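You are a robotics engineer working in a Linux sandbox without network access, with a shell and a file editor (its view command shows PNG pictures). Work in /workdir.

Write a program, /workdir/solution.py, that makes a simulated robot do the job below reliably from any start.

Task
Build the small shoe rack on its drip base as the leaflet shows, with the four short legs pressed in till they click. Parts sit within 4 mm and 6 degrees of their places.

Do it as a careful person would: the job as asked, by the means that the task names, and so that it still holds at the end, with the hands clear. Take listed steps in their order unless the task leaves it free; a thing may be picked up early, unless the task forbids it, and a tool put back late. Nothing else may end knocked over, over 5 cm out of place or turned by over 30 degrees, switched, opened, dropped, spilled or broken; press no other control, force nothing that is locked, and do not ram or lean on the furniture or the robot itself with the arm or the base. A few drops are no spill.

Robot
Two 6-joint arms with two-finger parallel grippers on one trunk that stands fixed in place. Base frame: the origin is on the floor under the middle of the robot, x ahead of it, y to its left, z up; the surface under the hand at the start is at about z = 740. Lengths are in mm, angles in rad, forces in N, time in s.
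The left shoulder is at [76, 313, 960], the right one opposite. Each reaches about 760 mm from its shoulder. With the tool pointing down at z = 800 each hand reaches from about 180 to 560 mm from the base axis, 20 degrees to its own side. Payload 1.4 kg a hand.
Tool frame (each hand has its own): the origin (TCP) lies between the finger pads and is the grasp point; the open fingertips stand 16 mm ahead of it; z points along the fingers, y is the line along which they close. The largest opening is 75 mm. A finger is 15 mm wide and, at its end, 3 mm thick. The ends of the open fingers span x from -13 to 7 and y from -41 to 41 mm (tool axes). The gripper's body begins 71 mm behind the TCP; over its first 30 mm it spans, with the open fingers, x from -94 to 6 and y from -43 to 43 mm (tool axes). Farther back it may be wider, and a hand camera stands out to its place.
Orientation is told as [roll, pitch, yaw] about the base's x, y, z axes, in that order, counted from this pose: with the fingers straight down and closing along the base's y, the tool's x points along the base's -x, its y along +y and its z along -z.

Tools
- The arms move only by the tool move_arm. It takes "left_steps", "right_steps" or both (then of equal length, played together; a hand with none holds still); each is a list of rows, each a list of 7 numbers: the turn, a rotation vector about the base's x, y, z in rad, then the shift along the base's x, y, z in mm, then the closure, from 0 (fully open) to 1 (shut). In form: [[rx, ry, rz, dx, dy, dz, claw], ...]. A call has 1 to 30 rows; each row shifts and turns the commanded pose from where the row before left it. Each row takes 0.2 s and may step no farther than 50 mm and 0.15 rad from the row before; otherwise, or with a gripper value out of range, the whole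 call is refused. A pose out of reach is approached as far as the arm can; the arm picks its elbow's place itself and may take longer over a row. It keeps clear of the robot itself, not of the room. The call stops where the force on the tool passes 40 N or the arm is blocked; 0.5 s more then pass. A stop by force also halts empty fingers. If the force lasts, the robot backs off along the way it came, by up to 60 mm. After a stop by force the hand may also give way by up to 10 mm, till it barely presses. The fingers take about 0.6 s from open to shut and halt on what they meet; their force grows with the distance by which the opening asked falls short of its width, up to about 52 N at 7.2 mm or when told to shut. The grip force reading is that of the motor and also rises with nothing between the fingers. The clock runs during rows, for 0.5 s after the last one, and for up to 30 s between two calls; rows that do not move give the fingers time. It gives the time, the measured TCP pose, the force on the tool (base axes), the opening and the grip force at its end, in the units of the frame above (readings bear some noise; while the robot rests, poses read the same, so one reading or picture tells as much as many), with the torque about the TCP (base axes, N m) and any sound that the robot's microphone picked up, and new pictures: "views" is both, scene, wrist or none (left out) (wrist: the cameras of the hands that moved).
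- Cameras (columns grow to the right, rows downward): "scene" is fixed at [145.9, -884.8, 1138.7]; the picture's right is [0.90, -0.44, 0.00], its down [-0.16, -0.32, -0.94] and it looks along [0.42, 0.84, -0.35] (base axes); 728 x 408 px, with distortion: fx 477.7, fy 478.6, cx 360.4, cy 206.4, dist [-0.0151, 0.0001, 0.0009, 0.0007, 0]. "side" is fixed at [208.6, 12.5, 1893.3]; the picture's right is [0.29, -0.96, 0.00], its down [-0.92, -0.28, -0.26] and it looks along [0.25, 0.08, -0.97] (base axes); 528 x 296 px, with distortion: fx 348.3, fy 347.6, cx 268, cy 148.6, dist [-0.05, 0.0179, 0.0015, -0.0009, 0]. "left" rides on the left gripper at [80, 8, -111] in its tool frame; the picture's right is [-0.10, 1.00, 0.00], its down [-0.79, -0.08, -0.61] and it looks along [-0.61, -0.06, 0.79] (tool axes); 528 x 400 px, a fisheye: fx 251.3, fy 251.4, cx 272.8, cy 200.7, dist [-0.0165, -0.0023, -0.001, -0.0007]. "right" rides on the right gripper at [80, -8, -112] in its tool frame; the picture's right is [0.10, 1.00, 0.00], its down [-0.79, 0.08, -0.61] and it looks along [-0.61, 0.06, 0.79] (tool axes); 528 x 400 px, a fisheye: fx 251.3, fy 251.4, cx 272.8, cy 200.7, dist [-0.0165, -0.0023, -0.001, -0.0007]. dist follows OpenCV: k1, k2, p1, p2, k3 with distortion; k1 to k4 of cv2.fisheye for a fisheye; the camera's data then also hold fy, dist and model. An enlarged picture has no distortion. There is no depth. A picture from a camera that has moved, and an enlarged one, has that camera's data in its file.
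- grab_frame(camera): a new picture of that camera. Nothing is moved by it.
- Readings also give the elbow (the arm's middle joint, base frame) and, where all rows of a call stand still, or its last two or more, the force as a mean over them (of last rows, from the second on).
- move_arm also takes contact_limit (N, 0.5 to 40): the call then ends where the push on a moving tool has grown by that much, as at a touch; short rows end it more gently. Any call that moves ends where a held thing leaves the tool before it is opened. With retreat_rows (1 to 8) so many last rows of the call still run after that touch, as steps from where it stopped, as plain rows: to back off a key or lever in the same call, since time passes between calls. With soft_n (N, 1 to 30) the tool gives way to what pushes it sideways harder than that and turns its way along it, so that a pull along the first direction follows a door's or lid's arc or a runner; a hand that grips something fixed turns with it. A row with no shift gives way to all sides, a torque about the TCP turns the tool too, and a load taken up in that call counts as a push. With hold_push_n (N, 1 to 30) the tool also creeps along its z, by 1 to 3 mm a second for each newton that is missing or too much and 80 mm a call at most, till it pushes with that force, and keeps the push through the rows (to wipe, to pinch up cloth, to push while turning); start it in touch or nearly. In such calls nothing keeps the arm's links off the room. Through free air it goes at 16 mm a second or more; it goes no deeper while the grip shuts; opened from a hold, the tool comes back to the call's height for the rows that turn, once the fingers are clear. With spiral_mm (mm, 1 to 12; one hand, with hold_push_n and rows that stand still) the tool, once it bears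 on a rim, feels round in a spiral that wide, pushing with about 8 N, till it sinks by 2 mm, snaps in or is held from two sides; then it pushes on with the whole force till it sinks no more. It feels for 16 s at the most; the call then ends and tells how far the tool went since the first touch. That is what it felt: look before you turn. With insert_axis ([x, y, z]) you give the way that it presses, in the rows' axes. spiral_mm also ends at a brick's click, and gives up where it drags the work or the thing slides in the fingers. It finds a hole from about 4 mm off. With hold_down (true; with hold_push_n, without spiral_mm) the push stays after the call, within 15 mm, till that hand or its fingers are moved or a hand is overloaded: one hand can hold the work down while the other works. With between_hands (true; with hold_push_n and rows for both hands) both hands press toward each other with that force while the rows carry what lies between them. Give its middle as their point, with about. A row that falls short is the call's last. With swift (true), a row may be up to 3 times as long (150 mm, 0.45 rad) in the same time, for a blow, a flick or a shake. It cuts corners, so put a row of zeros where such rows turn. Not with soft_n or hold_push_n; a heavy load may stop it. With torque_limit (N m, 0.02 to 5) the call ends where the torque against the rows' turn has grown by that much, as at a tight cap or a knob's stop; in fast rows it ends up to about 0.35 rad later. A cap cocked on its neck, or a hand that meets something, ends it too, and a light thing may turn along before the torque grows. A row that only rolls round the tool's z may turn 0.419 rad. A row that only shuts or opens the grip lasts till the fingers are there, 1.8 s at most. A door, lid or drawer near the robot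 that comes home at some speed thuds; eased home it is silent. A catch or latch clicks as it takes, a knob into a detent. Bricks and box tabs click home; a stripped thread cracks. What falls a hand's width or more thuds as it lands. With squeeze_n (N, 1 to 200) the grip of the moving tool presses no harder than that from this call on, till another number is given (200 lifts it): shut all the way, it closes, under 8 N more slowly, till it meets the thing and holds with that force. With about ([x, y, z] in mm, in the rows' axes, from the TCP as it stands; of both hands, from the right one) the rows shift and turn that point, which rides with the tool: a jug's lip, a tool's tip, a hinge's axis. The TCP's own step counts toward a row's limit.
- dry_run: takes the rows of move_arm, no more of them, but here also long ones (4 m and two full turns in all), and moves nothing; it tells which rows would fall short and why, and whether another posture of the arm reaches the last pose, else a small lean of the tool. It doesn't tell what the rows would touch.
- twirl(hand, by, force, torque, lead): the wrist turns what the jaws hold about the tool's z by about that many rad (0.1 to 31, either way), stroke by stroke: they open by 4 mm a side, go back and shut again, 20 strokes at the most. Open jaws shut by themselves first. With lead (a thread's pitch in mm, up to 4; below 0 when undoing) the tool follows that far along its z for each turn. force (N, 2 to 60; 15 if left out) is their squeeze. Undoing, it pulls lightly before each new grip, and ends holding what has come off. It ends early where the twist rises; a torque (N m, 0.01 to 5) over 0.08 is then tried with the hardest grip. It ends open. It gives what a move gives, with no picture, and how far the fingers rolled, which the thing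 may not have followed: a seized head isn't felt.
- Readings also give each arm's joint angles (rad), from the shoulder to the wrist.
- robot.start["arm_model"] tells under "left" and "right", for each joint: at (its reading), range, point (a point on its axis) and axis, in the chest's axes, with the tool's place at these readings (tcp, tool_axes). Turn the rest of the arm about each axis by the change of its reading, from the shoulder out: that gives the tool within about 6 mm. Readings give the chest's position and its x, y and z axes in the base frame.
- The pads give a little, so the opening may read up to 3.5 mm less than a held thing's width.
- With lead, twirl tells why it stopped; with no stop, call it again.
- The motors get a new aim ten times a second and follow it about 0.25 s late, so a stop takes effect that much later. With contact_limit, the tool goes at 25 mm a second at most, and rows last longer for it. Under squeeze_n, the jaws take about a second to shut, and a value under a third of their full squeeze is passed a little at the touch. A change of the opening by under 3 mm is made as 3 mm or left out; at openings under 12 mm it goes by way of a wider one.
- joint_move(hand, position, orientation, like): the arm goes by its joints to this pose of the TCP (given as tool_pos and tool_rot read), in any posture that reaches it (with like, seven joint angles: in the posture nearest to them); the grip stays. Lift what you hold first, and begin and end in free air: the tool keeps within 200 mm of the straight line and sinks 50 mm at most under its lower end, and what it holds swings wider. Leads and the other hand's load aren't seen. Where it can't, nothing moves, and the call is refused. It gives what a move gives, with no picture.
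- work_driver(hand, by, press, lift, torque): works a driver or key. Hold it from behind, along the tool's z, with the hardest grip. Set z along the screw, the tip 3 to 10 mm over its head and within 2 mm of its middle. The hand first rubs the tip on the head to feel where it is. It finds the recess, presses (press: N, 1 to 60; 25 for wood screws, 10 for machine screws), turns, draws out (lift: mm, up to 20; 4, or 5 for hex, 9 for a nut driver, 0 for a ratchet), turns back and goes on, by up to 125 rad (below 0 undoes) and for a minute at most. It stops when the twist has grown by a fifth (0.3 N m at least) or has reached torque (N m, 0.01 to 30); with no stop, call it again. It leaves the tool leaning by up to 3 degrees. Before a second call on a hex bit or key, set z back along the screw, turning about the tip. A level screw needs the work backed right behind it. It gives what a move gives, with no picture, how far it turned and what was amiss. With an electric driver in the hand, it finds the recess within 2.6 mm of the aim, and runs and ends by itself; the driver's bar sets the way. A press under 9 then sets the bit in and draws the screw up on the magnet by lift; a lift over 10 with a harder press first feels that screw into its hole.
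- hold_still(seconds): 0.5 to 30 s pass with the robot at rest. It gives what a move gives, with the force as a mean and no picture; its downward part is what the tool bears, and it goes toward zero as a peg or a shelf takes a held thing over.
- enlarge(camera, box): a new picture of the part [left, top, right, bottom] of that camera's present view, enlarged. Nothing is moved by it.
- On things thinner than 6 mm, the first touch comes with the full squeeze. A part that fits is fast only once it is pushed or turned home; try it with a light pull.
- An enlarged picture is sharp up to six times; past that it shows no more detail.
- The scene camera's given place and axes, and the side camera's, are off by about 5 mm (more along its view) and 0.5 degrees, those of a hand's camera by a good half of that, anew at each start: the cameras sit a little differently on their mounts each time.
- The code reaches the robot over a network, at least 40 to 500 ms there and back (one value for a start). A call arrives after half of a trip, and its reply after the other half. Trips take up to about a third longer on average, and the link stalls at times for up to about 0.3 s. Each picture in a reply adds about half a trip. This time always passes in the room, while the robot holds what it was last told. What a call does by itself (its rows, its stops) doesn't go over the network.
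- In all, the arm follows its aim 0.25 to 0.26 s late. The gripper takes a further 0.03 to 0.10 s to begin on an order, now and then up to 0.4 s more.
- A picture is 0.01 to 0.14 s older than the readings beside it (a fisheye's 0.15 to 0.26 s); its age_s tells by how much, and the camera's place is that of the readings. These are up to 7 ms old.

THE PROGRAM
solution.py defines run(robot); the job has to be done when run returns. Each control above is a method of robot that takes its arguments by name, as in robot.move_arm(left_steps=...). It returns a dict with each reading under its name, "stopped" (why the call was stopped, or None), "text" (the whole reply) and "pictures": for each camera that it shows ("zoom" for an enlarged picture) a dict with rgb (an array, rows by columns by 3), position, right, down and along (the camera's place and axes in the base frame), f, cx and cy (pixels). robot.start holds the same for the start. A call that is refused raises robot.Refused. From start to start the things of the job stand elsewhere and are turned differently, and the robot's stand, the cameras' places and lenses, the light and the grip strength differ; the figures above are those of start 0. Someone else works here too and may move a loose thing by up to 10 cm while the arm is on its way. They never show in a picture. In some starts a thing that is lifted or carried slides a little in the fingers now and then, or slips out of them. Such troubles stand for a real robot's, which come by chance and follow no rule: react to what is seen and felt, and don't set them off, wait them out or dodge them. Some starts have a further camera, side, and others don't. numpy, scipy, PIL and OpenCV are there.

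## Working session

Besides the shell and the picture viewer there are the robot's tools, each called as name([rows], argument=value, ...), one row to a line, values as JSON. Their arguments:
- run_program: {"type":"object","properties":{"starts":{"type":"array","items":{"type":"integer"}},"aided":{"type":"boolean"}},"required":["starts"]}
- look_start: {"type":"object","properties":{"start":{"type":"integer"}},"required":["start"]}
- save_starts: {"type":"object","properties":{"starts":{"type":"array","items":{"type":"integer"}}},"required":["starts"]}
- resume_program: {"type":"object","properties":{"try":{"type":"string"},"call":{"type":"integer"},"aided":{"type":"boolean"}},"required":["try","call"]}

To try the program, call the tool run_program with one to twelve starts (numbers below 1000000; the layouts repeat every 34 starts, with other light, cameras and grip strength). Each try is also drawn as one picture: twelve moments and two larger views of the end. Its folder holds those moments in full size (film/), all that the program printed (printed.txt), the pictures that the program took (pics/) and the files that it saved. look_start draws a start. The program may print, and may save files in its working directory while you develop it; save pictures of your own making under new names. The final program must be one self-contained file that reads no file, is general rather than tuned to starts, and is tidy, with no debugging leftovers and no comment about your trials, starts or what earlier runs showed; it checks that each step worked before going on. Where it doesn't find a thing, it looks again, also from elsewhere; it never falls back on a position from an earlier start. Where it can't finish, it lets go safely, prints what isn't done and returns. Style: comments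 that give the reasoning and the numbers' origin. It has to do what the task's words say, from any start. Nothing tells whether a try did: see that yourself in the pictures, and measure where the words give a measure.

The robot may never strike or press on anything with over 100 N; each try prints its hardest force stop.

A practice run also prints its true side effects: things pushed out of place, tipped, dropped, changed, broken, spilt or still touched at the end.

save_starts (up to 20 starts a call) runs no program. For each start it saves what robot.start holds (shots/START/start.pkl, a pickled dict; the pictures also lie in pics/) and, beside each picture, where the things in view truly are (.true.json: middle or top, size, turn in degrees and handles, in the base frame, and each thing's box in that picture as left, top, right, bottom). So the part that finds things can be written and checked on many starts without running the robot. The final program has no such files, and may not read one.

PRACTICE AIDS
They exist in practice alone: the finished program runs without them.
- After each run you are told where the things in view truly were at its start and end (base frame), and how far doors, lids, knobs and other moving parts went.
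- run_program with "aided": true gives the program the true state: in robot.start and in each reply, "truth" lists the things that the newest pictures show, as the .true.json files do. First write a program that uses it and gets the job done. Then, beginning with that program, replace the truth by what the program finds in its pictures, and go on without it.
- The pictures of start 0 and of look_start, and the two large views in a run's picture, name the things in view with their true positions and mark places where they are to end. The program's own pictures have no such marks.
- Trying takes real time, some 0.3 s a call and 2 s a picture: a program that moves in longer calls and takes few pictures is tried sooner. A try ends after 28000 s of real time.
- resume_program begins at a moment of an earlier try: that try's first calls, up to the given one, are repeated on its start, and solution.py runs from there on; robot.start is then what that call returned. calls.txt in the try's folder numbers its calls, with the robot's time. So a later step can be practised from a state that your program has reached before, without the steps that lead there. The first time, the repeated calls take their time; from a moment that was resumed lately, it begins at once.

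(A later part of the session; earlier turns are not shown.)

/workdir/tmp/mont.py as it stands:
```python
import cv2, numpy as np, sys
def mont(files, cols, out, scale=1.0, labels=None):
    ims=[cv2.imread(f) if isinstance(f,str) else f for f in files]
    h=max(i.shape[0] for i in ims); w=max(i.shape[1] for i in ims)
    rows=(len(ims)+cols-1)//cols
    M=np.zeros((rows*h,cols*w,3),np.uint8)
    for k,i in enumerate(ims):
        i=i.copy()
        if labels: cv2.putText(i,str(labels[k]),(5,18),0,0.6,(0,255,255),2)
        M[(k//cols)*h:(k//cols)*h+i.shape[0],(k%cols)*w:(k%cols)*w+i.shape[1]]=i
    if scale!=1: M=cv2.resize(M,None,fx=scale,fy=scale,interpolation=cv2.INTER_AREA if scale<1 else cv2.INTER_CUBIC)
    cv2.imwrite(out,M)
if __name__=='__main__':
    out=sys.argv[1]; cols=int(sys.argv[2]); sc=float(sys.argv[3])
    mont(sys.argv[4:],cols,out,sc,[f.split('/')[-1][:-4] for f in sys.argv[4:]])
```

run_program(starts=[7], aided=true)

```text
start 7: the program ran to its end; ended at 2 s after 5 calls; force stops 0; side effects: none; picture: runs/003_start7/film.png
truly, at the start (base frame, mm): drip base middle [626.0, 29.0, 754.0], turned 84.0 degrees; long post middle [607.0, 430.0, 811.0], turned -81.0 degrees; long post middle [614.0, 384.0, 811.0], turned -81.0 degrees; long post middle [621.0, 338.0, 811.0], turned -81.0 degrees; long post middle [628.0, 292.0, 811.0], turned -81.0 degrees; side bar middle [459.0, 35.0, 762.0], turned -9.0 degrees; side bar middle [317.0, -106.0, 762.0], turned 168.0 degrees; shelf rod middle [530.0, -274.0, 763.0], turned 12.0 degrees; shelf rod middle [538.0, -311.0, 763.0], turned 12.0 degrees; shelf rod middle [546.0, -348.0, 763.0], turned 12.0 degrees; side bar middle [371.0, 253.0, 762.0], turned -180.0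 degrees; side bar middle [392.0, -88.0, 762.0], turned 12.0 degrees; shelf rod middle [554.0, -386.0, 763.0], turned 12.0 degrees; shelf rod middle [561.0, -423.0, 763.0], turned 12.0 degrees; shelf rod middle [569.0, -460.0, 763.0], turned 12.0 degrees; hoop handle middle [494.0, 342.0, 784.0], turned 9.0 degrees
truly, at the end (base frame, mm): drip base middle [626.0, 29.0, 754.0], turned 84.0 degrees; long post middle [607.0, 430.0, 811.0], turned -81.0 degrees; long post middle [614.0, 384.0, 811.0], turned -81.0 degrees; long post middle [621.0, 338.0, 811.0], turned -81.0 degrees; long post middle [628.0, 292.0, 811.0], turned -81.0 degrees; side bar middle [459.0, 35.0, 762.0], turned -9.0 degrees; side bar middle [317.0, -106.0, 762.0], turned 168.0 degrees; shelf rod middle [530.0, -274.0, 763.0], turned 12.0 degrees; shelf rod middle [538.0, -311.0, 763.0], turned 12.0 degrees; shelf rod middle [546.0, -348.0, 763.0], turned 12.0 degrees; side bar middle [371.0, 253.0, 762.0], turned -180.0 degrees; side bar middle [392.0, -88.0, 762.0], turned 12.0 degrees; shelf rod middle [554.0, -386.0, 763.0], turned 12.0 degrees; shelf rod middle [561.0, -423.0, 763.0], turned 12.0 degrees; shelf rod middle [569.0, -460.0, 763.0], turned 12.0 degrees; hoop handle middle [494.0, 342.0, 784.0], turned 9.0 degrees
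leaf {'position': array([ 167.4,  183.6, 1872.5]), 'right': array([-0.4523, -0.8918,  0.    ]), 'down': array([-0.8396,  0.4259, -0.3372]), 'along': array([ 0.3007, -0.1525, -0.9414]), 'f': 800.2, 'cx': 588.3, 'cy': 271.7, 'age_s': 0.038, 'rgb': (296, 528, 3)}
leaf1 {'position': array([ 167.4,  183.6, 1872.5]), 'right': array([-0.4523, -0.8918,  0.    ]), 'down': array([-0.8396,  0.4259, -0.3372]), 'along': array([ 0.3007, -0.1525, -0.9414]), 'f': 1529.1, 'cx': 1107.1, 'cy': 455.9, 'age_s': 0.033, 'rgb': (296, 528, 3)}
leaf2 {'position': array([ 167.4,  183.6, 1872.5]), 'right': array([-0.4523, -0.8918,  0.    ]), 'down': array([-0.8396,  0.4259, -0.3372]), 'along': array([ 0.3007, -0.1525, -0.9414]), 'f': 1437.6, 'cx': 780.7, 'cy': 484.0, 'age_s': 0.029, 'rgb': (296, 528, 3)}
leaf3 {'position': array([ 167.4,  183.6, 1872.5]), 'right': array([-0.4523, -0.8918,  0.    ]), 'down': array([-0.8396,  0.4259, -0.3372]), 'along': array([ 0.3007, -0.1525, -0.9414]), 'f': 1548.8, 'cx': 1031.0, 'cy': 290.5, 'age_s': 0.024, 'rgb': (296, 528, 3)}
leaf4 {'position': array([ 167.4,  183.6, 1872.5]), 'right': array([-0.4523, -0.8918,  0.    ]), 'down': array([-0.8396,  0.4259, -0.3372]), 'along': array([ 0.3007, -0.1525, -0.9414]), 'f': 1556.2, 'cx': 737.5, 'cy': 373.9, 'age_s': 0.02, 'rgb': (296, 528, 3)}
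```

```bash
cd /workdir; ls -R runs/003_start7 | head -50; cat runs/003_start7/calls.txt; python3 tmp/mont.py tmp/a.png 2 1.6 runs/003_start7/leaf[1-4].png
```

```text
runs/003_start7:
calls.txt
film
film.png
leaf.png
leaf1.png
leaf2.png
leaf3.png
leaf4.png
pics
printed.txt
solution.py

runs/003_start7/film:
00_0s.png
01_0s.png
02_0s.png
03_0s.png
04_0s.png
05_0s.png
06_2s.png
07_2s.png
08_2s.png
09_2s.png
10_2s.png
11_2s.png

runs/003_start7/pics:
000_left.json
000_left.png
000_right.json
000_right.png
000_scene.json
000_scene.png
000_side.json
000_side.png
001_zoom.json
001_zoom.png
002_zoom.json
002_zoom.png
003_zoom.json
003_zoom.png
004_zoom.json
004_zoom.png
005_zoom.json
005_zoom.png
1 0.2 s enlarge
2 0.6 s enlarge
3 1.0 s enlarge
4 1.5 s enlarge
5 1.9 s enlarge
```

View /workdir/tmp/a.png

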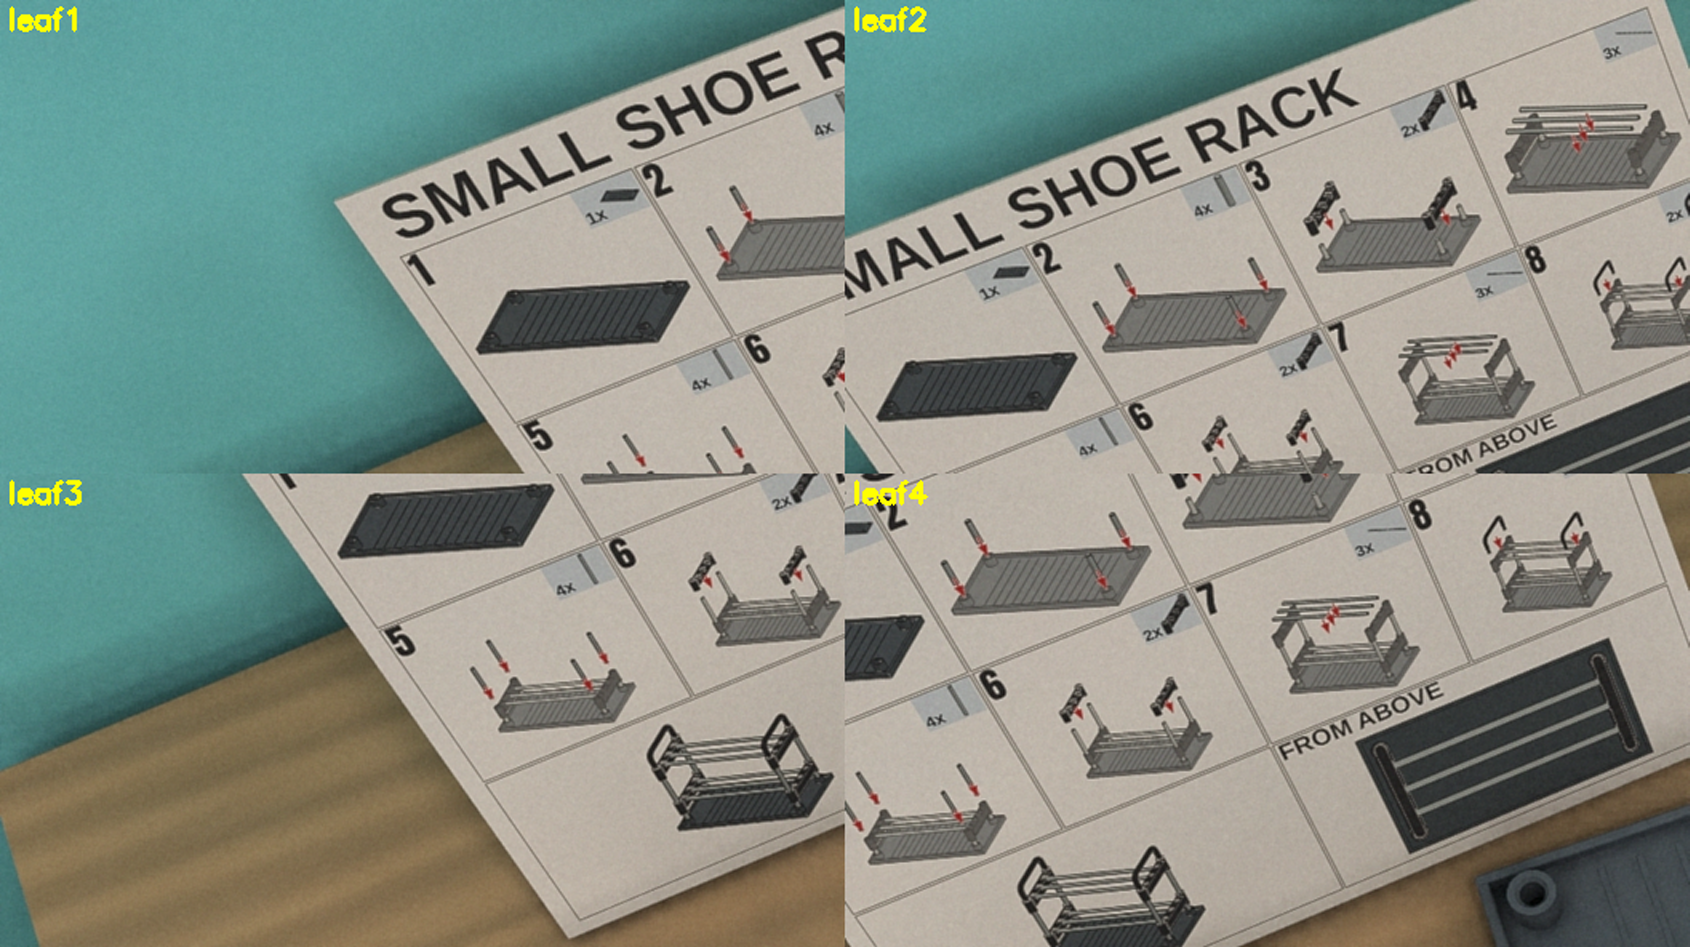

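View /workdir/runs/003_start7/film.png

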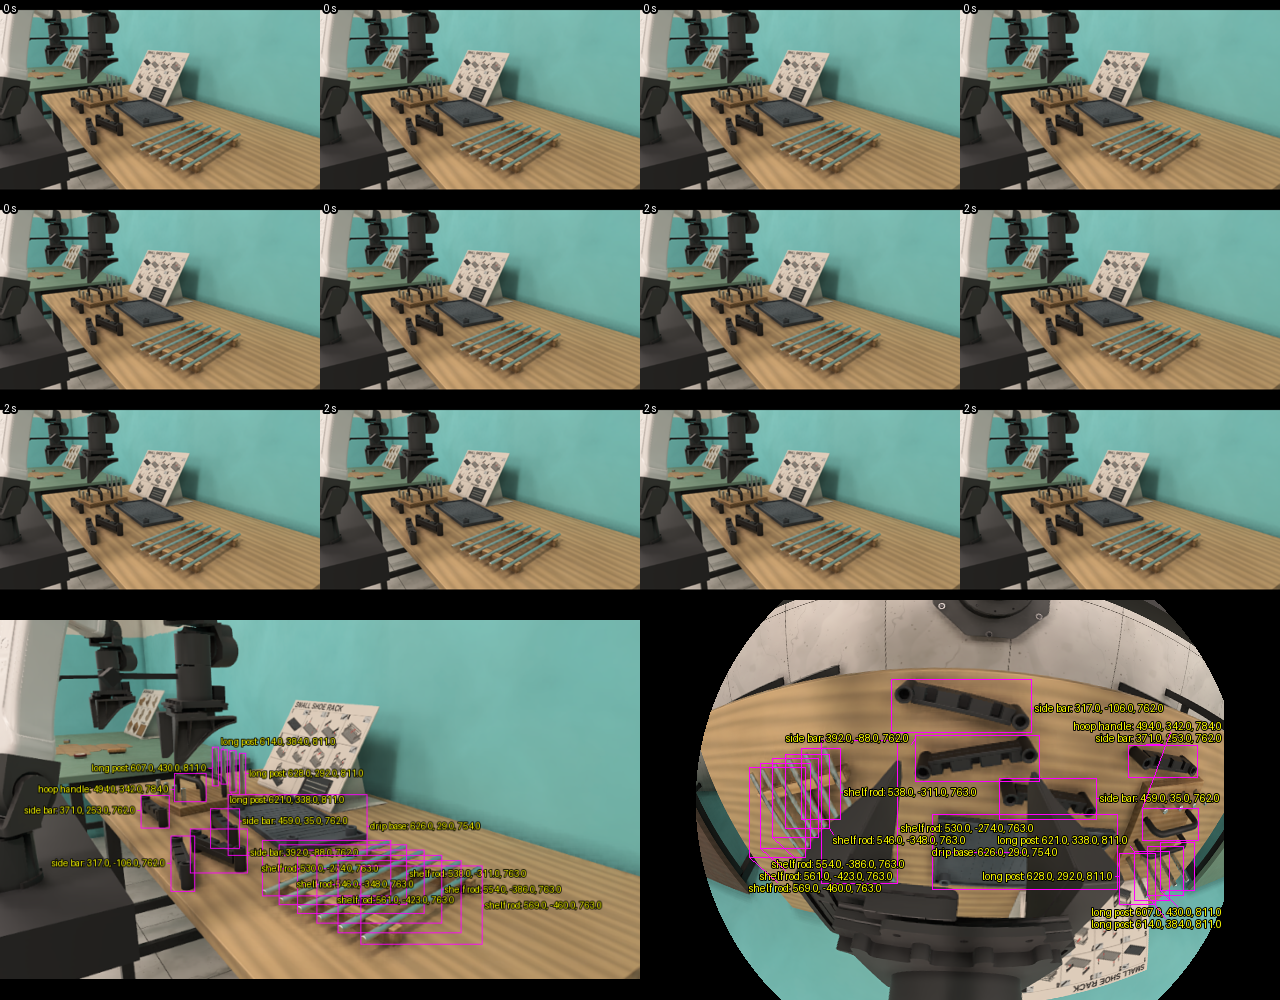

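```bash
cd /workdir; tail -n +99 tmp/layouts.txt | cut -c1-200 | sed -e 's/, 7[0-9][0-9])/)/g; s/, 811)/)/g; s/\[[0-9. ,]*\]$//' | grep -v scene\ \\[ | cut -c1-150
```

```text
14 L [267.0, 455.9, 1004.9] R [305.2, -133.7, 1006.6] chest [0.1, 0.1, 960.1] {'scene': ((408), 541.1), 'right': ((400, 528), 251.3), 'left': ((400, 5
     drip base [((617, -41), -76)] 
     hoop handle [((447, 307), -3)] 
     long post [((576, 370), -93), ((574, 323), -93), ((571, 276), -93), ((568, 230), -93)] 
     shelf rod [((501, -327), -2), ((499, -365), -2), ((498, -403), -2), ((496, -441), -2), ((495, -479), -2), ((493, -517), -2)] 
     side bar [((379, 105), 3), ((386, -166), -163), ((447, 75), -175), ((448, -155), 0)] 
15 L [355.2, 170.3, 956.6] R [309.2, -123.3, 956.2] chest [0.1, -0.0, 960.0] {'scene': ((408), 541.1), 'right': ((400, 528), 251.3), 'left': ((400, 52
     drip base [((510, -65), -87)] 
     hoop handle [((425, 337), -7)] 
     long post [((558, 391), -97), ((552, 345), -97), ((546, 299), -97), ((541, 252), -97)] 
     shelf rod [((513, -331), 14), ((522, -368), 14), ((531, -405), 14), ((540, -442), 14), ((549, -479), 14), ((559, -515), 14)] 
     side bar [((274, 89), -15), ((269, -164), -176), ((348, 68), 172), ((345, -152), 7)] 
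16 L [264.7, 459.4, 954.9] R [353.8, -172.2, 955.9] chest [0.1, 0.2, 960.0] {'scene': ((408), 541.1), 'right': ((400, 528), 251.3), 'left': ((400, 528
     drip base [((605, -75), -91)] 
     hoop handle [((493, 336), 3)] 
     long post [((614, 413), -87), ((617, 366), -87), ((619, 320), -87), ((622, 273), -87)] 
     shelf rod [((517, -322), -8), ((511, -359), -8), ((506, -397), -8), ((500, -435), -8), ((495, -472), -8), ((490, -510), -8)] 
     side bar [((291, -159), 180), ((345, -148), 175), ((379, 121), -159), ((451, -131), -13)] 
17 L [353.0, 177.7, 956.0] R [322.9, -88.0, 956.2] chest [0.1, 0.1, 959.9] {'scene': ((408), 541.1), 'right': ((400, 528), 251.3), 'left': ((400, 528)
     drip base [((557, 33), -90)] 
     hoop handle [((495, 386), 25)] 
     long post [((578, 503), -65), ((598, 460), -65), ((618, 418), -65), ((638, 376), -65)] 
     shelf rod [((526, -242), 21), ((539, -278), 21), ((552, -313), 21), ((566, -349), 21), ((579, -384), 21), ((593, -420), 21)] 
     side bar [((250, -21), -179), ((302, -66), 176), ((408, 127), -176), ((366, -64), -2)] 
18 L [333.9, 209.2, 955.6] R [271.1, -39.1, 954.5] chest [0.2, 0.0, 960.0] {'scene': ((408), 535.2), 'right': ((400, 528), 251.3), 'left': ((400, 528)
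     drip base [((474, 41), -89)] 
     hoop handle [((346, 438), -20)] 
     long post [((488, 460), -110), ((472, 416), -110), ((455, 373), -110), ((439, 329), -110)] 
     shelf rod [((362, -227), 4), ((364, -265), 4), ((367, -303), 4), ((369, -341), 4), ((372, -379), 4), ((374, -417), 4)] 
     side bar [((219, 142), -13), ((240, -65), -174), ((310, 168), -165), ((311, -87), 12)] 
19 L [304.2, 141.2, 1011.3] R [279.0, -438.3, 986.1] chest [0.1, 0.0, 959.8] {'scene': ((408), 539.2), 'right': ((400, 528), 251.3), 'left': ((400, 52
     drip base [((469, 23), -78)] 
     hoop handle [((316, 360), 12)] 
     long post [((424, 454), -78), ((434, 408), -78), ((444, 362), -78), ((453, 317), -78)] 
     shelf rod [((492, -264), -12), ((484, -301), -12), ((476, -338), -12), ((468, -376), -12), ((460, -413), -12), ((452, -450), -12)] 
     side bar [((215, 113), -2), ((251, -177), 177), ((274, 94), -170), ((298, -87), -2)] 
20 L [275.2, 442.0, 980.5] R [346.8, -188.1, 954.7] chest [-0.1, 0.0, 959.9] {'scene': ((408), 466.4), 'right': ((400, 528), 251.3), 'left': ((400, 52
     drip base [((595, -110), -85)] 
     hoop handle [((541, 264), 26)] 
     long post [((622, 382), -64), ((643, 340), -64), ((664, 299), -64), ((684, 257), -64)] 
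     shelf rod [((556, -363), -14), ((546, -400), -14), ((537, -437), -14), ((528, -474), -14), ((519, -510), -14), ((510, -547), -14)] 
     side bar [((368, 11), 2), ((388, -219), 178), ((426, 45), 168), ((437, -185), 6)] 
21 L [263.4, 460.0, 988.0] R [324.6, -526.1, 956.6] chest [0.0, -0.1, 960.1] {'scene': ((408), 541.1), 'right': ((400, 528), 251.3), 'left': ((400, 52
     drip base [((598, -31), 87)] 
     hoop handle [((493, 347), -18)] 
     long post [((633, 374), -108), ((619, 330), -108), ((604, 285), -108), ((590, 241), -108)] 
     shelf rod [((485, -344), 16), ((495, -381), 16), ((506, -417), 16), ((517, -453), 16), ((527, -490), 16), ((538, -526), 16)] 
     side bar [((321, 217), -3), ((465, -33), 180), ((348, -65), 173), ((420, -195), -2)] 
22 L [266.1, 456.1, 1011.7] R [306.4, -126.1, 1004.5] chest [-0.0, -0.1, 960.0] {'scene': ((408), 541.1), 'right': ((400, 528), 251.3), 'left': ((400,
     drip base [((585, -55), -105)] 
     hoop handle [((558, 309), 16)] 
     long post [((658, 411), -74), ((671, 366), -74), ((684, 321), -74), ((697, 277), -74)] 
     shelf rod [((520, -339), 13), ((529, -376), 13), ((537, -413), 13), ((546, -450), 13), ((555, -487), 13), ((563, -524), 13)] 
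     side bar [((356, 255), -166), ((338, -129), -11), ((356, 52), -178), ((407, -94), -4)] 
23 L [266.8, 463.2, 1024.2] R [351.1, -182.1, 955.4] chest [-0.0, 0.1, 959.9] {'scene': ((408), 536.7), 'right': ((400, 528), 251.3), 'left': ((400, 5
     drip base [((644, -70), 89)] 
     hoop handle [((578, 336), -14)] 
     long post [((716, 373), -104), ((705, 328), -104), ((693, 283), -104), ((682, 238), -104)] 
     shelf rod [((494, -297), -7), ((489, -334), -7), ((484, -372), -7), ((479, -410), -7), ((475, -447), -7), ((470, -485), -7)] 
     side bar [((414, 161), -91), ((397, -141), 169), ((408, 51), -164), ((496, -53), 1)] 
24 L [279.5, 442.0, 955.4] R [305.6, -134.6, 956.3] chest [0.1, 0.1, 959.9] {'scene': ((408), 541.1), 'right': ((400, 528), 251.3), 'left': ((400, 528
     drip base [((510, -61), -88)] 
     hoop handle [((461, 267), -1)] 
     long post [((588, 334), -91), ((587, 288), -91), ((586, 241), -91), ((585, 194), -91)] 
     shelf rod [((456, -378), 8), ((461, -415), 8), ((466, -453), 8), ((472, -491), 8), ((477, -528), 8), ((482, -566), 8)] 
     side bar [((308, 231), 16), ((276, -220), -169), ((319, 19), -41), ((354, -185), -18)] 
25 L [252.3, 477.6, 953.3] R [317.1, -105.6, 955.4] chest [-0.1, -0.0, 959.8] {'scene': ((408), 541.1), 'right': ((400, 528), 251.3), 'left': ((400, 5
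     drip base [((441, -11), -94)] 
     hoop handle [((445, 355), -5)] 
     long post [((576, 413), -95), ((572, 367), -95), ((568, 320), -95), ((563, 274), -95)] 
     shelf rod [((427, -278), -2), ((426, -316), -2), ((424, -354), -2), ((423, -392), -2), ((422, -430), -2), ((421, -468), -2)] 
     side bar [((226, 160), -6), ((231, -130), 176), ((291, 111), 173), ((292, -156), 10)] 
26 L [219.1, 505.2, 1014.6] R [293.3, -413.8, 951.8] chest [0.1, 0.0, 959.9] {'scene': ((408), 474.2), 'right': ((400, 528), 251.3), 'left': ((400, 52
     drip base [((533, 91), -92)] 
     hoop handle [((414, 422), -10)] 
     long post [((550, 469), -100), ((542, 423), -100), ((533, 377), -100), ((525, 331), -100)] 
     shelf rod [((465, -184), 7), ((469, -222), 7), ((474, -260), 7), ((478, -297), 7), ((483, -335), 7), ((488, -373), 7)] 
     side bar [((344, 161), -4), ((316, -38), -16), ((398, 155), 180), ((400, -51), 2)] 
27 L [353.6, 179.6, 955.7] R [356.7, -164.9, 955.2] chest [-0.0, 0.0, 960.0] {'scene': ((408), 541.1), 'right': ((400, 528), 251.3), 'left': ((400, 52
     drip base [((531, -33), -89)] 
     hoop handle [((356, 312), 13)] 
     long post [((462, 407), -77), ((472, 362), -77), ((483, 316), -77), ((493, 271), -77)] 
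     shelf rod [((464, -339), 13), ((473, -376), 13), ((482, -413), 13), ((490, -450), 13), ((499, -487), 13), ((508, -524), 13)] 
     side bar [((291, -2), 7), ((255, -334), -3), ((366, 62), -166), ((347, -193), -15)] 
28 L [230.3, 499.3, 992.2] R [319.9, -87.4, 955.1] chest [0.2, -0.0, 960.0] {'scene': ((408), 541.1), 'right': ((400, 528), 251.3), 'left': ((400, 528
     drip base [((551, 80), -91)] 
     hoop handle [((498, 417), -1)] 
     long post [((624, 485), -91), ((623, 438), -91), ((623, 391), -91), ((622, 345), -91)] 
     shelf rod [((537, -209), 23), ((552, -244), 23), ((567, -279), 23), ((582, -314), 23), ((597, -349), 23), ((611, -384), 23)] 
     side bar [((333, 240), 171), ((352, -93), 173), ((419, 133), -176), ((296, -97), -179)] 
29 L [290.3, 168.1, 992.0] R [325.9, -77.7, 954.9] chest [0.0, -0.0, 960.0] {'scene': ((408), 541.1), 'right': ((400, 528), 251.3), 'left': ((400, 528
     drip base [((437, 9), -90)] 
     hoop handle [((400, 370), 17)] 
     long post [((500, 473), -73), ((513, 428), -73), ((526, 383), -73), ((540, 338), -73)] 
     shelf rod [((456, -209), -1), ((455, -247), -1), ((455, -285), -1), ((454, -323), -1), ((454, -361), -1), ((453, -399), -1)] 
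     side bar [((248, 242), 6), ((238, -99), 176), ((305, 108), -177), ((296, -100), 10)] 
30 L [209.9, 512.3, 1030.0] R [298.1, -402.8, 953.3] chest [-0.0, -0.2, 960.0] {'scene': ((408), 541.1), 'right': ((400, 528), 251.3), 'left': ((400, 
     drip base [((622, 137), 90)] 
     hoop handle [((437, 470), -5)] 
     long post [((567, 530), -95), ((563, 483), -95), ((559, 437), -95), ((556, 390), -95)] 
     shelf rod [((555, -164), -2), ((554, -202), -2), ((552, -240), -2), ((551, -278), -2), ((550, -316), -2), ((549, -354), -2)] 
     side bar [((336, 211), -178), ((344, 8), 180), ((425, 169), 156), ((436, -21), -8)] 
31 L [251.2, 478.2, 1019.7] R [319.1, -93.9, 956.4] chest [-0.1, -0.1, 959.8] {'scene': ((408), 541.1), 'right': ((400, 528), 251.3), 'left': ((400, 5
     drip base [((607, -27), 179)] 
     hoop handle [((511, 363), 11)] 
     long post [((621, 454), -79), ((630, 409), -79), ((638, 363), -79), ((647, 317), -79)] 
     shelf rod [((475, -239), 1), ((476, -277), 1), ((477, -315), 1), ((478, -353), 1), ((478, -391), 1), ((479, -429), 1)] 
     side bar [((577, 205), 85), ((324, 76), -20), ((398, 105), -180), ((479, -178), -87)] 
32 L [273.8, 444.5, 954.2] R [354.5, -173.2, 955.6] chest [-0.2, -0.0, 959.9] {'scene': ((408), 410.4), 'right': ((400, 528), 251.3), 'left': ((400, 5
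     drip base [((579, -122), 165)] 
     hoop handle [((494, 287), -6)] 
     long post [((626, 345), -96), ((621, 298), -96), ((616, 252), -96), ((612, 205), -96)] 
     shelf rod [((544, -329), -8), ((538, -366), -8), ((533, -404), -8), ((527, -441), -8), ((522, -479), -8), ((516, -517), -8)] 
     side bar [((314, 116), 40), ((260, -181), -178), ((546, 91), -109), ((320, -94), 7)] 
33 L [334.0, 210.3, 954.7] R [324.2, -82.1, 956.1] chest [0.0, -0.1, 960.0] {'scene': ((408), 541.1), 'right': ((400, 528), 251.3), 'left': ((400, 528
     drip base [((485, 34), -85)] 
     hoop handle [((384, 382), -16)] 
     long post [((523, 414), -106), ((510, 369), -106), ((497, 324), -106), ((484, 279), -106)] 
     shelf rod [((506, -254), 0), ((506, -292), 0), ((506, -330), 0), ((506, -368), 0), ((505, -406), 0), ((505, -444), 0)] 
     side bar [((280, 144), 13), ((295, -115), 171), ((338, 96), 179), ((348, -105), 0)] 
```

```bash
cd /workdir; cat > tmp/kin0.py <<'E'
import pickle, numpy as np
from scipy.spatial.transform import Rotation as Ro
np.set_printoptions(precision=3,suppress=True,linewidth=150)
for s in (0,5,21):
  d=pickle.load(open(f'shots/{s}/start.pkl','rb'))
  for side in ('left','right'):
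    m=d['arm_model'][side]
    P=np.array(m['point']);A=np.array(m['axis']);at=np.array(m['at'])
    # move to a reference posture and print the geometry there
    ref=np.array([0,0,0,np.pi/2,np.pi/2,np.pi/2,0])
    R=np.eye(3);t=np.zeros(3)
    print(s,side)
    for j in range(7):
        if j==2: continue
        print('  ',j,R@P[j]+t,R@A[j])
        Rj=Ro.from_rotvec(A[j]/np.linalg.norm(A[j])*(ref[j]-at[j])).as_matrix()
        t=t+R@(P[j]-Rj@P[j]);R=R@Rj
    print('   tcp',R@np.array(m['tcp'])+t, (R@np.array(m['tool_axes']).T).T.round(4).tolist())
E
python3 tmp/kin0.py
cat > solution.py <<'E'
import os,sys
def run(robot):
    print(os.getcwd(), os.listdir('.'), os.path.exists('/workdir/tmp/kin0.py'), os.cpu_count())
    print([a for a in dir(robot) if not a.startswith('_')])
    r=robot.move_arm(right_steps=[[0,0,0,0,0,10,0]]*3, views='wrist')
    print(r['text']); print(r.keys()); print(r.get('truth')[:1])
    print(robot.dry_run(right_steps=[[0,0,0,400,0,0,0]])['text'])
    r=robot.hold_still(seconds=0.5); print(r['text'])
    r=robot.enlarge(camera='right',box=[300,30,400,110]);print(r['text'], {k:v for k,v in r['pictures']['zoom'].items() if k!='rgb'})
    r=robot.grab_frame(camera='right');print(r['text'],r.keys(), {k:v for k,v in r['pictures']['right'].items() if k!='rgb'})
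E
```

```text
0 left
   0 [ 60.  300.  -40.9] [ 0.  0. -1.]
   1 [ 80.053 299.964   0.   ] [-0.  1.  0.]
   3 [ 79.975 299.997 264.011] [-0.  1. -0.]
   4 [324.982 299.992 323.917] [-0.  1. -0.]
   5 [364.532 300.012 249.906] [ 1.  0. -0.]
   6 [325.016 299.975 214.608] [ 0. -0.  1.]
   tcp [281.02  299.956  83.659] [[-1.0, -0.0, 0.0001], [-0.0001, 1.0, 0.0], [-0.0001, 0.0, -1.0001]]
0 right
   0 [  60.  -300.   -40.9] [0. 0. 1.]
   1 [  79.998 -299.981    0.   ] [-0.  1.  0.]
   3 [  79.936 -299.982  263.994] [-0.  1. -0.]
   4 [ 325.008 -299.918  324.032] [-0.  1. -0.]
   5 [ 364.496 -299.972  250.023] [-1. -0.  0.]
   6 [ 324.974 -299.939  214.719] [ 0.  0. -1.]
   tcp [ 280.997 -299.899   83.653] [[-1.0, 0.0, -0.0], [-0.0001, 1.0, 0.0001], [0.0, 0.0001, -1.0]]
5 left
   0 [ 60.  300.  -40.9] [ 0.  0. -1.]
   1 [ 80.052 299.958   0.   ] [-0.  1.  0.]
   3 [ 80.03  299.979 264.023] [-0.  1. -0.]
   4 [325.007 299.986 323.948] [-0.  1. -0.]
   5 [364.509 300.039 249.91 ] [ 1.  0. -0.]
   6 [325.062 300.015 214.635] [0. 0. 1.]
   tcp [280.987 300.063  83.683] [[-1.0, -0.0, 0.0001], [-0.0, 1.0, -0.0001], [-0.0001, -0.0, -1.0]]
5 right
   0 [  60.  -300.   -40.9] [0. 0. 1.]
   1 [  80.038 -299.997    0.   ] [-0.  1.  0.]
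   3 [  80.009 -300.001  264.006] [-0.  1.  0.]
   4 [ 324.986 -299.985  323.985] [-0.  1.  0.]
   5 [ 364.503 -299.993  249.959] [-1. -0.  0.]
   6 [ 325.002 -299.968  214.681] [ 0. -0. -1.]
   tcp [ 281.011 -299.974   83.668] [[-1.0, 0.0, -0.0], [-0.0, 1.0, -0.0001], [0.0, -0.0001, -1.0]]
21 left
   0 [ 60.  300.  -40.9] [ 0.  0. -1.]
   1 [ 80.002 299.923   0.   ] [0. 1. 0.]
   3 [ 79.983 299.94  263.991] [0. 1. 0.]
   4 [325.065 299.979 323.999] [0. 1. 0.]
   5 [364.521 299.993 250.045] [ 1. -0. -0.]
   6 [324.998 300.024 214.693] [0. 0. 1.]
   tcp [280.995 300.024  83.715] [[-1.0, -0.0, 0.0001], [-0.0, 1.0, -0.0], [-0.0001, -0.0, -1.0]]
21 right
   0 [  60.  -300.   -40.9] [0. 0. 1.]
   1 [  79.983 -299.978   -0.   ] [-0.  1.  0.]
   3 [  79.962 -300.007  264.037] [-0.  1. -0.]
   4 [ 324.982 -300.017  324.007] [-0.  1. -0.]
   5 [ 364.547 -299.982  250.018] [-1. -0.  0.]
   6 [ 325.02  -299.943  214.696] [-0. -0. -1.]
   tcp [ 280.975 -299.971   83.695] [[-1.0, -0.0001, -0.0], [-0.0001, 1.0, -0.0], [-0.0, -0.0, -1.0]]
```

run_program(starts=[0], aided=true)

```text
start 0: the program ran to its end; ended at 3 s after 5 calls; force stops 0; side effects: none; picture: runs/004_start0/film.png
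truly, at the start (base frame, mm): drip base middle [527.0, 20.0, 754.0], turned -86.0 degrees; long post middle [629.0, 392.0, 811.0], turned -96.0 degrees; long post middle [624.0, 346.0, 811.0], turned -96.0 degrees; long post middle [620.0, 299.0, 811.0], turned -96.0 degrees; long post middle [615.0, 253.0, 811.0], turned -96.0 degrees; side bar middle [331.0, 347.0, 762.0], turned 16.0 degrees; side bar middle [288.0, -42.0, 762.0], turned -165.0 degrees; shelf rod middle [493.0, -248.0, 763.0], turned -12.0 degrees; shelf rod middle [485.0, -285.0, 763.0], turned -12.0 degrees; shelf rod middle [477.0, -322.0, 763.0], turned -12.0 degrees; side bar middle [366.0, 104.0, 762.0], turned -168.0 degrees; side bar middle [371.0, -113.0, 762.0], turned 16.0 degrees; shelf rod middle [470.0, -359.0, 763.0], turned -12.0 degrees; shelf rod middle [462.0, -397.0, 763.0], turned -12.0 degrees; shelf rod middle [454.0, -434.0, 763.0], turned -12.0 degrees; hoop handle middle [498.0, 335.0, 784.0], turned -6.0 degrees
truly, at the end (base frame, mm): drip base middle [527.0, 20.0, 754.0], turned -86.0 degrees; long post middle [629.0, 392.0, 811.0], turned -96.0 degrees; long post middle [624.0, 346.0, 811.0], turned -96.0 degrees; long post middle [620.0, 299.0, 811.0], turned -96.0 degrees; long post middle [615.0, 253.0, 811.0], turned -96.0 degrees; side bar middle [331.0, 347.0, 762.0], turned 16.0 degrees; side bar middle [288.0, -42.0, 762.0], turned -165.0 degrees; shelf rod middle [493.0, -248.0, 763.0], turned -12.0 degrees; shelf rod middle [485.0, -285.0, 763.0], turned -12.0 degrees; shelf rod middle [477.0, -322.0, 763.0], turned -12.0 degrees; side bar middle [366.0, 104.0, 762.0], turned -168.0 degrees; side bar middle [371.0, -113.0, 762.0], turned 16.0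 degrees; shelf rod middle [470.0, -359.0, 763.0], turned -12.0 degrees; shelf rod middle [462.0, -397.0, 763.0], turned -12.0 degrees; shelf rod middle [454.0, -434.0, 763.0], turned -12.0 degrees; hoop handle middle [498.0, 335.0, 784.0], turned -6.0 degrees
74.9
right_gripper_force: 0.0
right_joint angles: [0.599, 0.375, 0.0, 1.37, 1.415, 1.576, 0.592]
right_elbow: [156.1, -233.9, 1205.9]
right joints allow a turn about the tool's z of: [1.396, -2.793]
chest position: [-0.0, 0.0, 960.1]
chest axes: [[1.0, 0.0, 0.0], [0.0, 1.0, 0.0], [0.0, 0.0, 1.0]]
dict_keys(['stopped', 'text', 'time', 'left_tool_pos', 'left_tool_rot', 'left_ft_force', 'left_wrist_torque', 'left_grip_width', 'left_gripper_force', 'left_joint angles', 'left_elbow', 'right_tool_pos', 'right_tool_rot', 'right_ft_force', 'right_wrist_torque', 'right_grip_width', 'right_gripper_force', 'right_joint angles', 'right_elbow', "right joints allow a turn about the tool's z of", 'chest position', 'chest axes', 'truth', 'pictures'])
[{'name': 'drip base', 'centre': [527.0, 20.0, 754.0], 'size': [360.0, 190.0, 28.0], 'yaw': -86.0, 'tilt': 0, 'foot_top_z': [740.0, 768.0]}]
right hand would fall short: row 1 (row 1: joint 4 at its end (1 is at the shoulder); short by 338.0 mm and 0.0 rad; no clear posture reaches the last pose from here)
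time: 2.6
left_tool_pos: [309.6, 540.5, 957.1]
left_tool_rot: [0.017, 0.002, 0.007]
left_ft_force: [-0.5, -0.4, 0.4]
left_mean force: [0.13, -0.08, -0.01]
left_wrist_torque: [0.01, 0.0, -0.03]
left_grip_width: 74.9
left_gripper_force: 0.1
left_joint angles: [-0.681, 0.41, 0.0, 1.421, 1.302, 1.585, -0.674]
left_elbow: [156.9, 378.9, 1201.8]
right_tool_pos: [317.1, -95.8, 982.4]
right_tool_rot: [-0.014, 0.012, 0.007]
right_ft_force: [-0.9, -0.9, -0.7]
right_mean force: [-1.16, -0.97, -0.92]
right_wrist_torque: [0.02, -0.01, -0.01]
right_grip_width: 74.9
right_gripper_force: 0.1
right_joint angles: [0.599, 0.375, 0.0, 1.37, 1.415, 1.576, 0.592]
right_elbow: [156.1, -233.9, 1205.9]
chest position: [-0.0, 0.0, 960.1]
chest axes: [[1.0, 0.0, 0.0], [0.0, 1.0, 0.0], [0.0, 0.0, 1.0]]
3.63 times; it has an f, cx and cy of its own {'position': array([ 238.9, -102.9, 1095.3]), 'right': array([-0.1047,  0.9944, -0.0137]), 'down': array([0.7929, 0.0918, 0.6024]), 'along': array([ 0.6003,  0.0522, -0.7981]), 'f': 912.6, 'cx': -104.3, 'cy': 861.4, 'age_s': 0.19}
taken dict_keys(['stopped', 'text', 'taken', 'truth', 'pictures']) {'position': array([ 238.9, -102.9, 1095.3]), 'right': array([-0.1047,  0.9944, -0.0137]), 'down': array([0.7928, 0.0918, 0.6024]), 'along': array([ 0.6003,  0.0522, -0.7981]), 'f': 251.3, 'cx': 272.8, 'cy': 200.7, 'fy': 251.4, 'dist': array([-0.0165, -0.0023, -0.001 , -0.0007]), 'model': 'fisheye', 'age_s': 0.186}
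```

```bash
cd /workdir; head -8 runs/004_start0/printed.txt | cut -c1-600; python3 tmp/mont.py tmp/a.png 2 1.5 runs/004_start0/pics/00[1-9]*.png; ls runs/004_start0/pics
```

```text
/workdir/runs/004_start0 ['.link', 'solution.py', 'printed.txt', 'pics'] True 2
['Refused', 'start']
time: 1.2
left_tool_pos: [309.6, 540.5, 957.1]
left_tool_rot: [0.017, 0.002, 0.007]
left_ft_force: [-0.8, 0.3, 0.1]
left_wrist_torque: [0.02, 0.01, 0.0]
left_grip_width: 74.9
000_left.json
000_left.png
000_right.json
000_right.png
000_scene.json
000_scene.png
000_side.json
000_side.png
001_right.json
001_right.png
004_zoom.json
004_zoom.png
005_right.json
005_right.png
```

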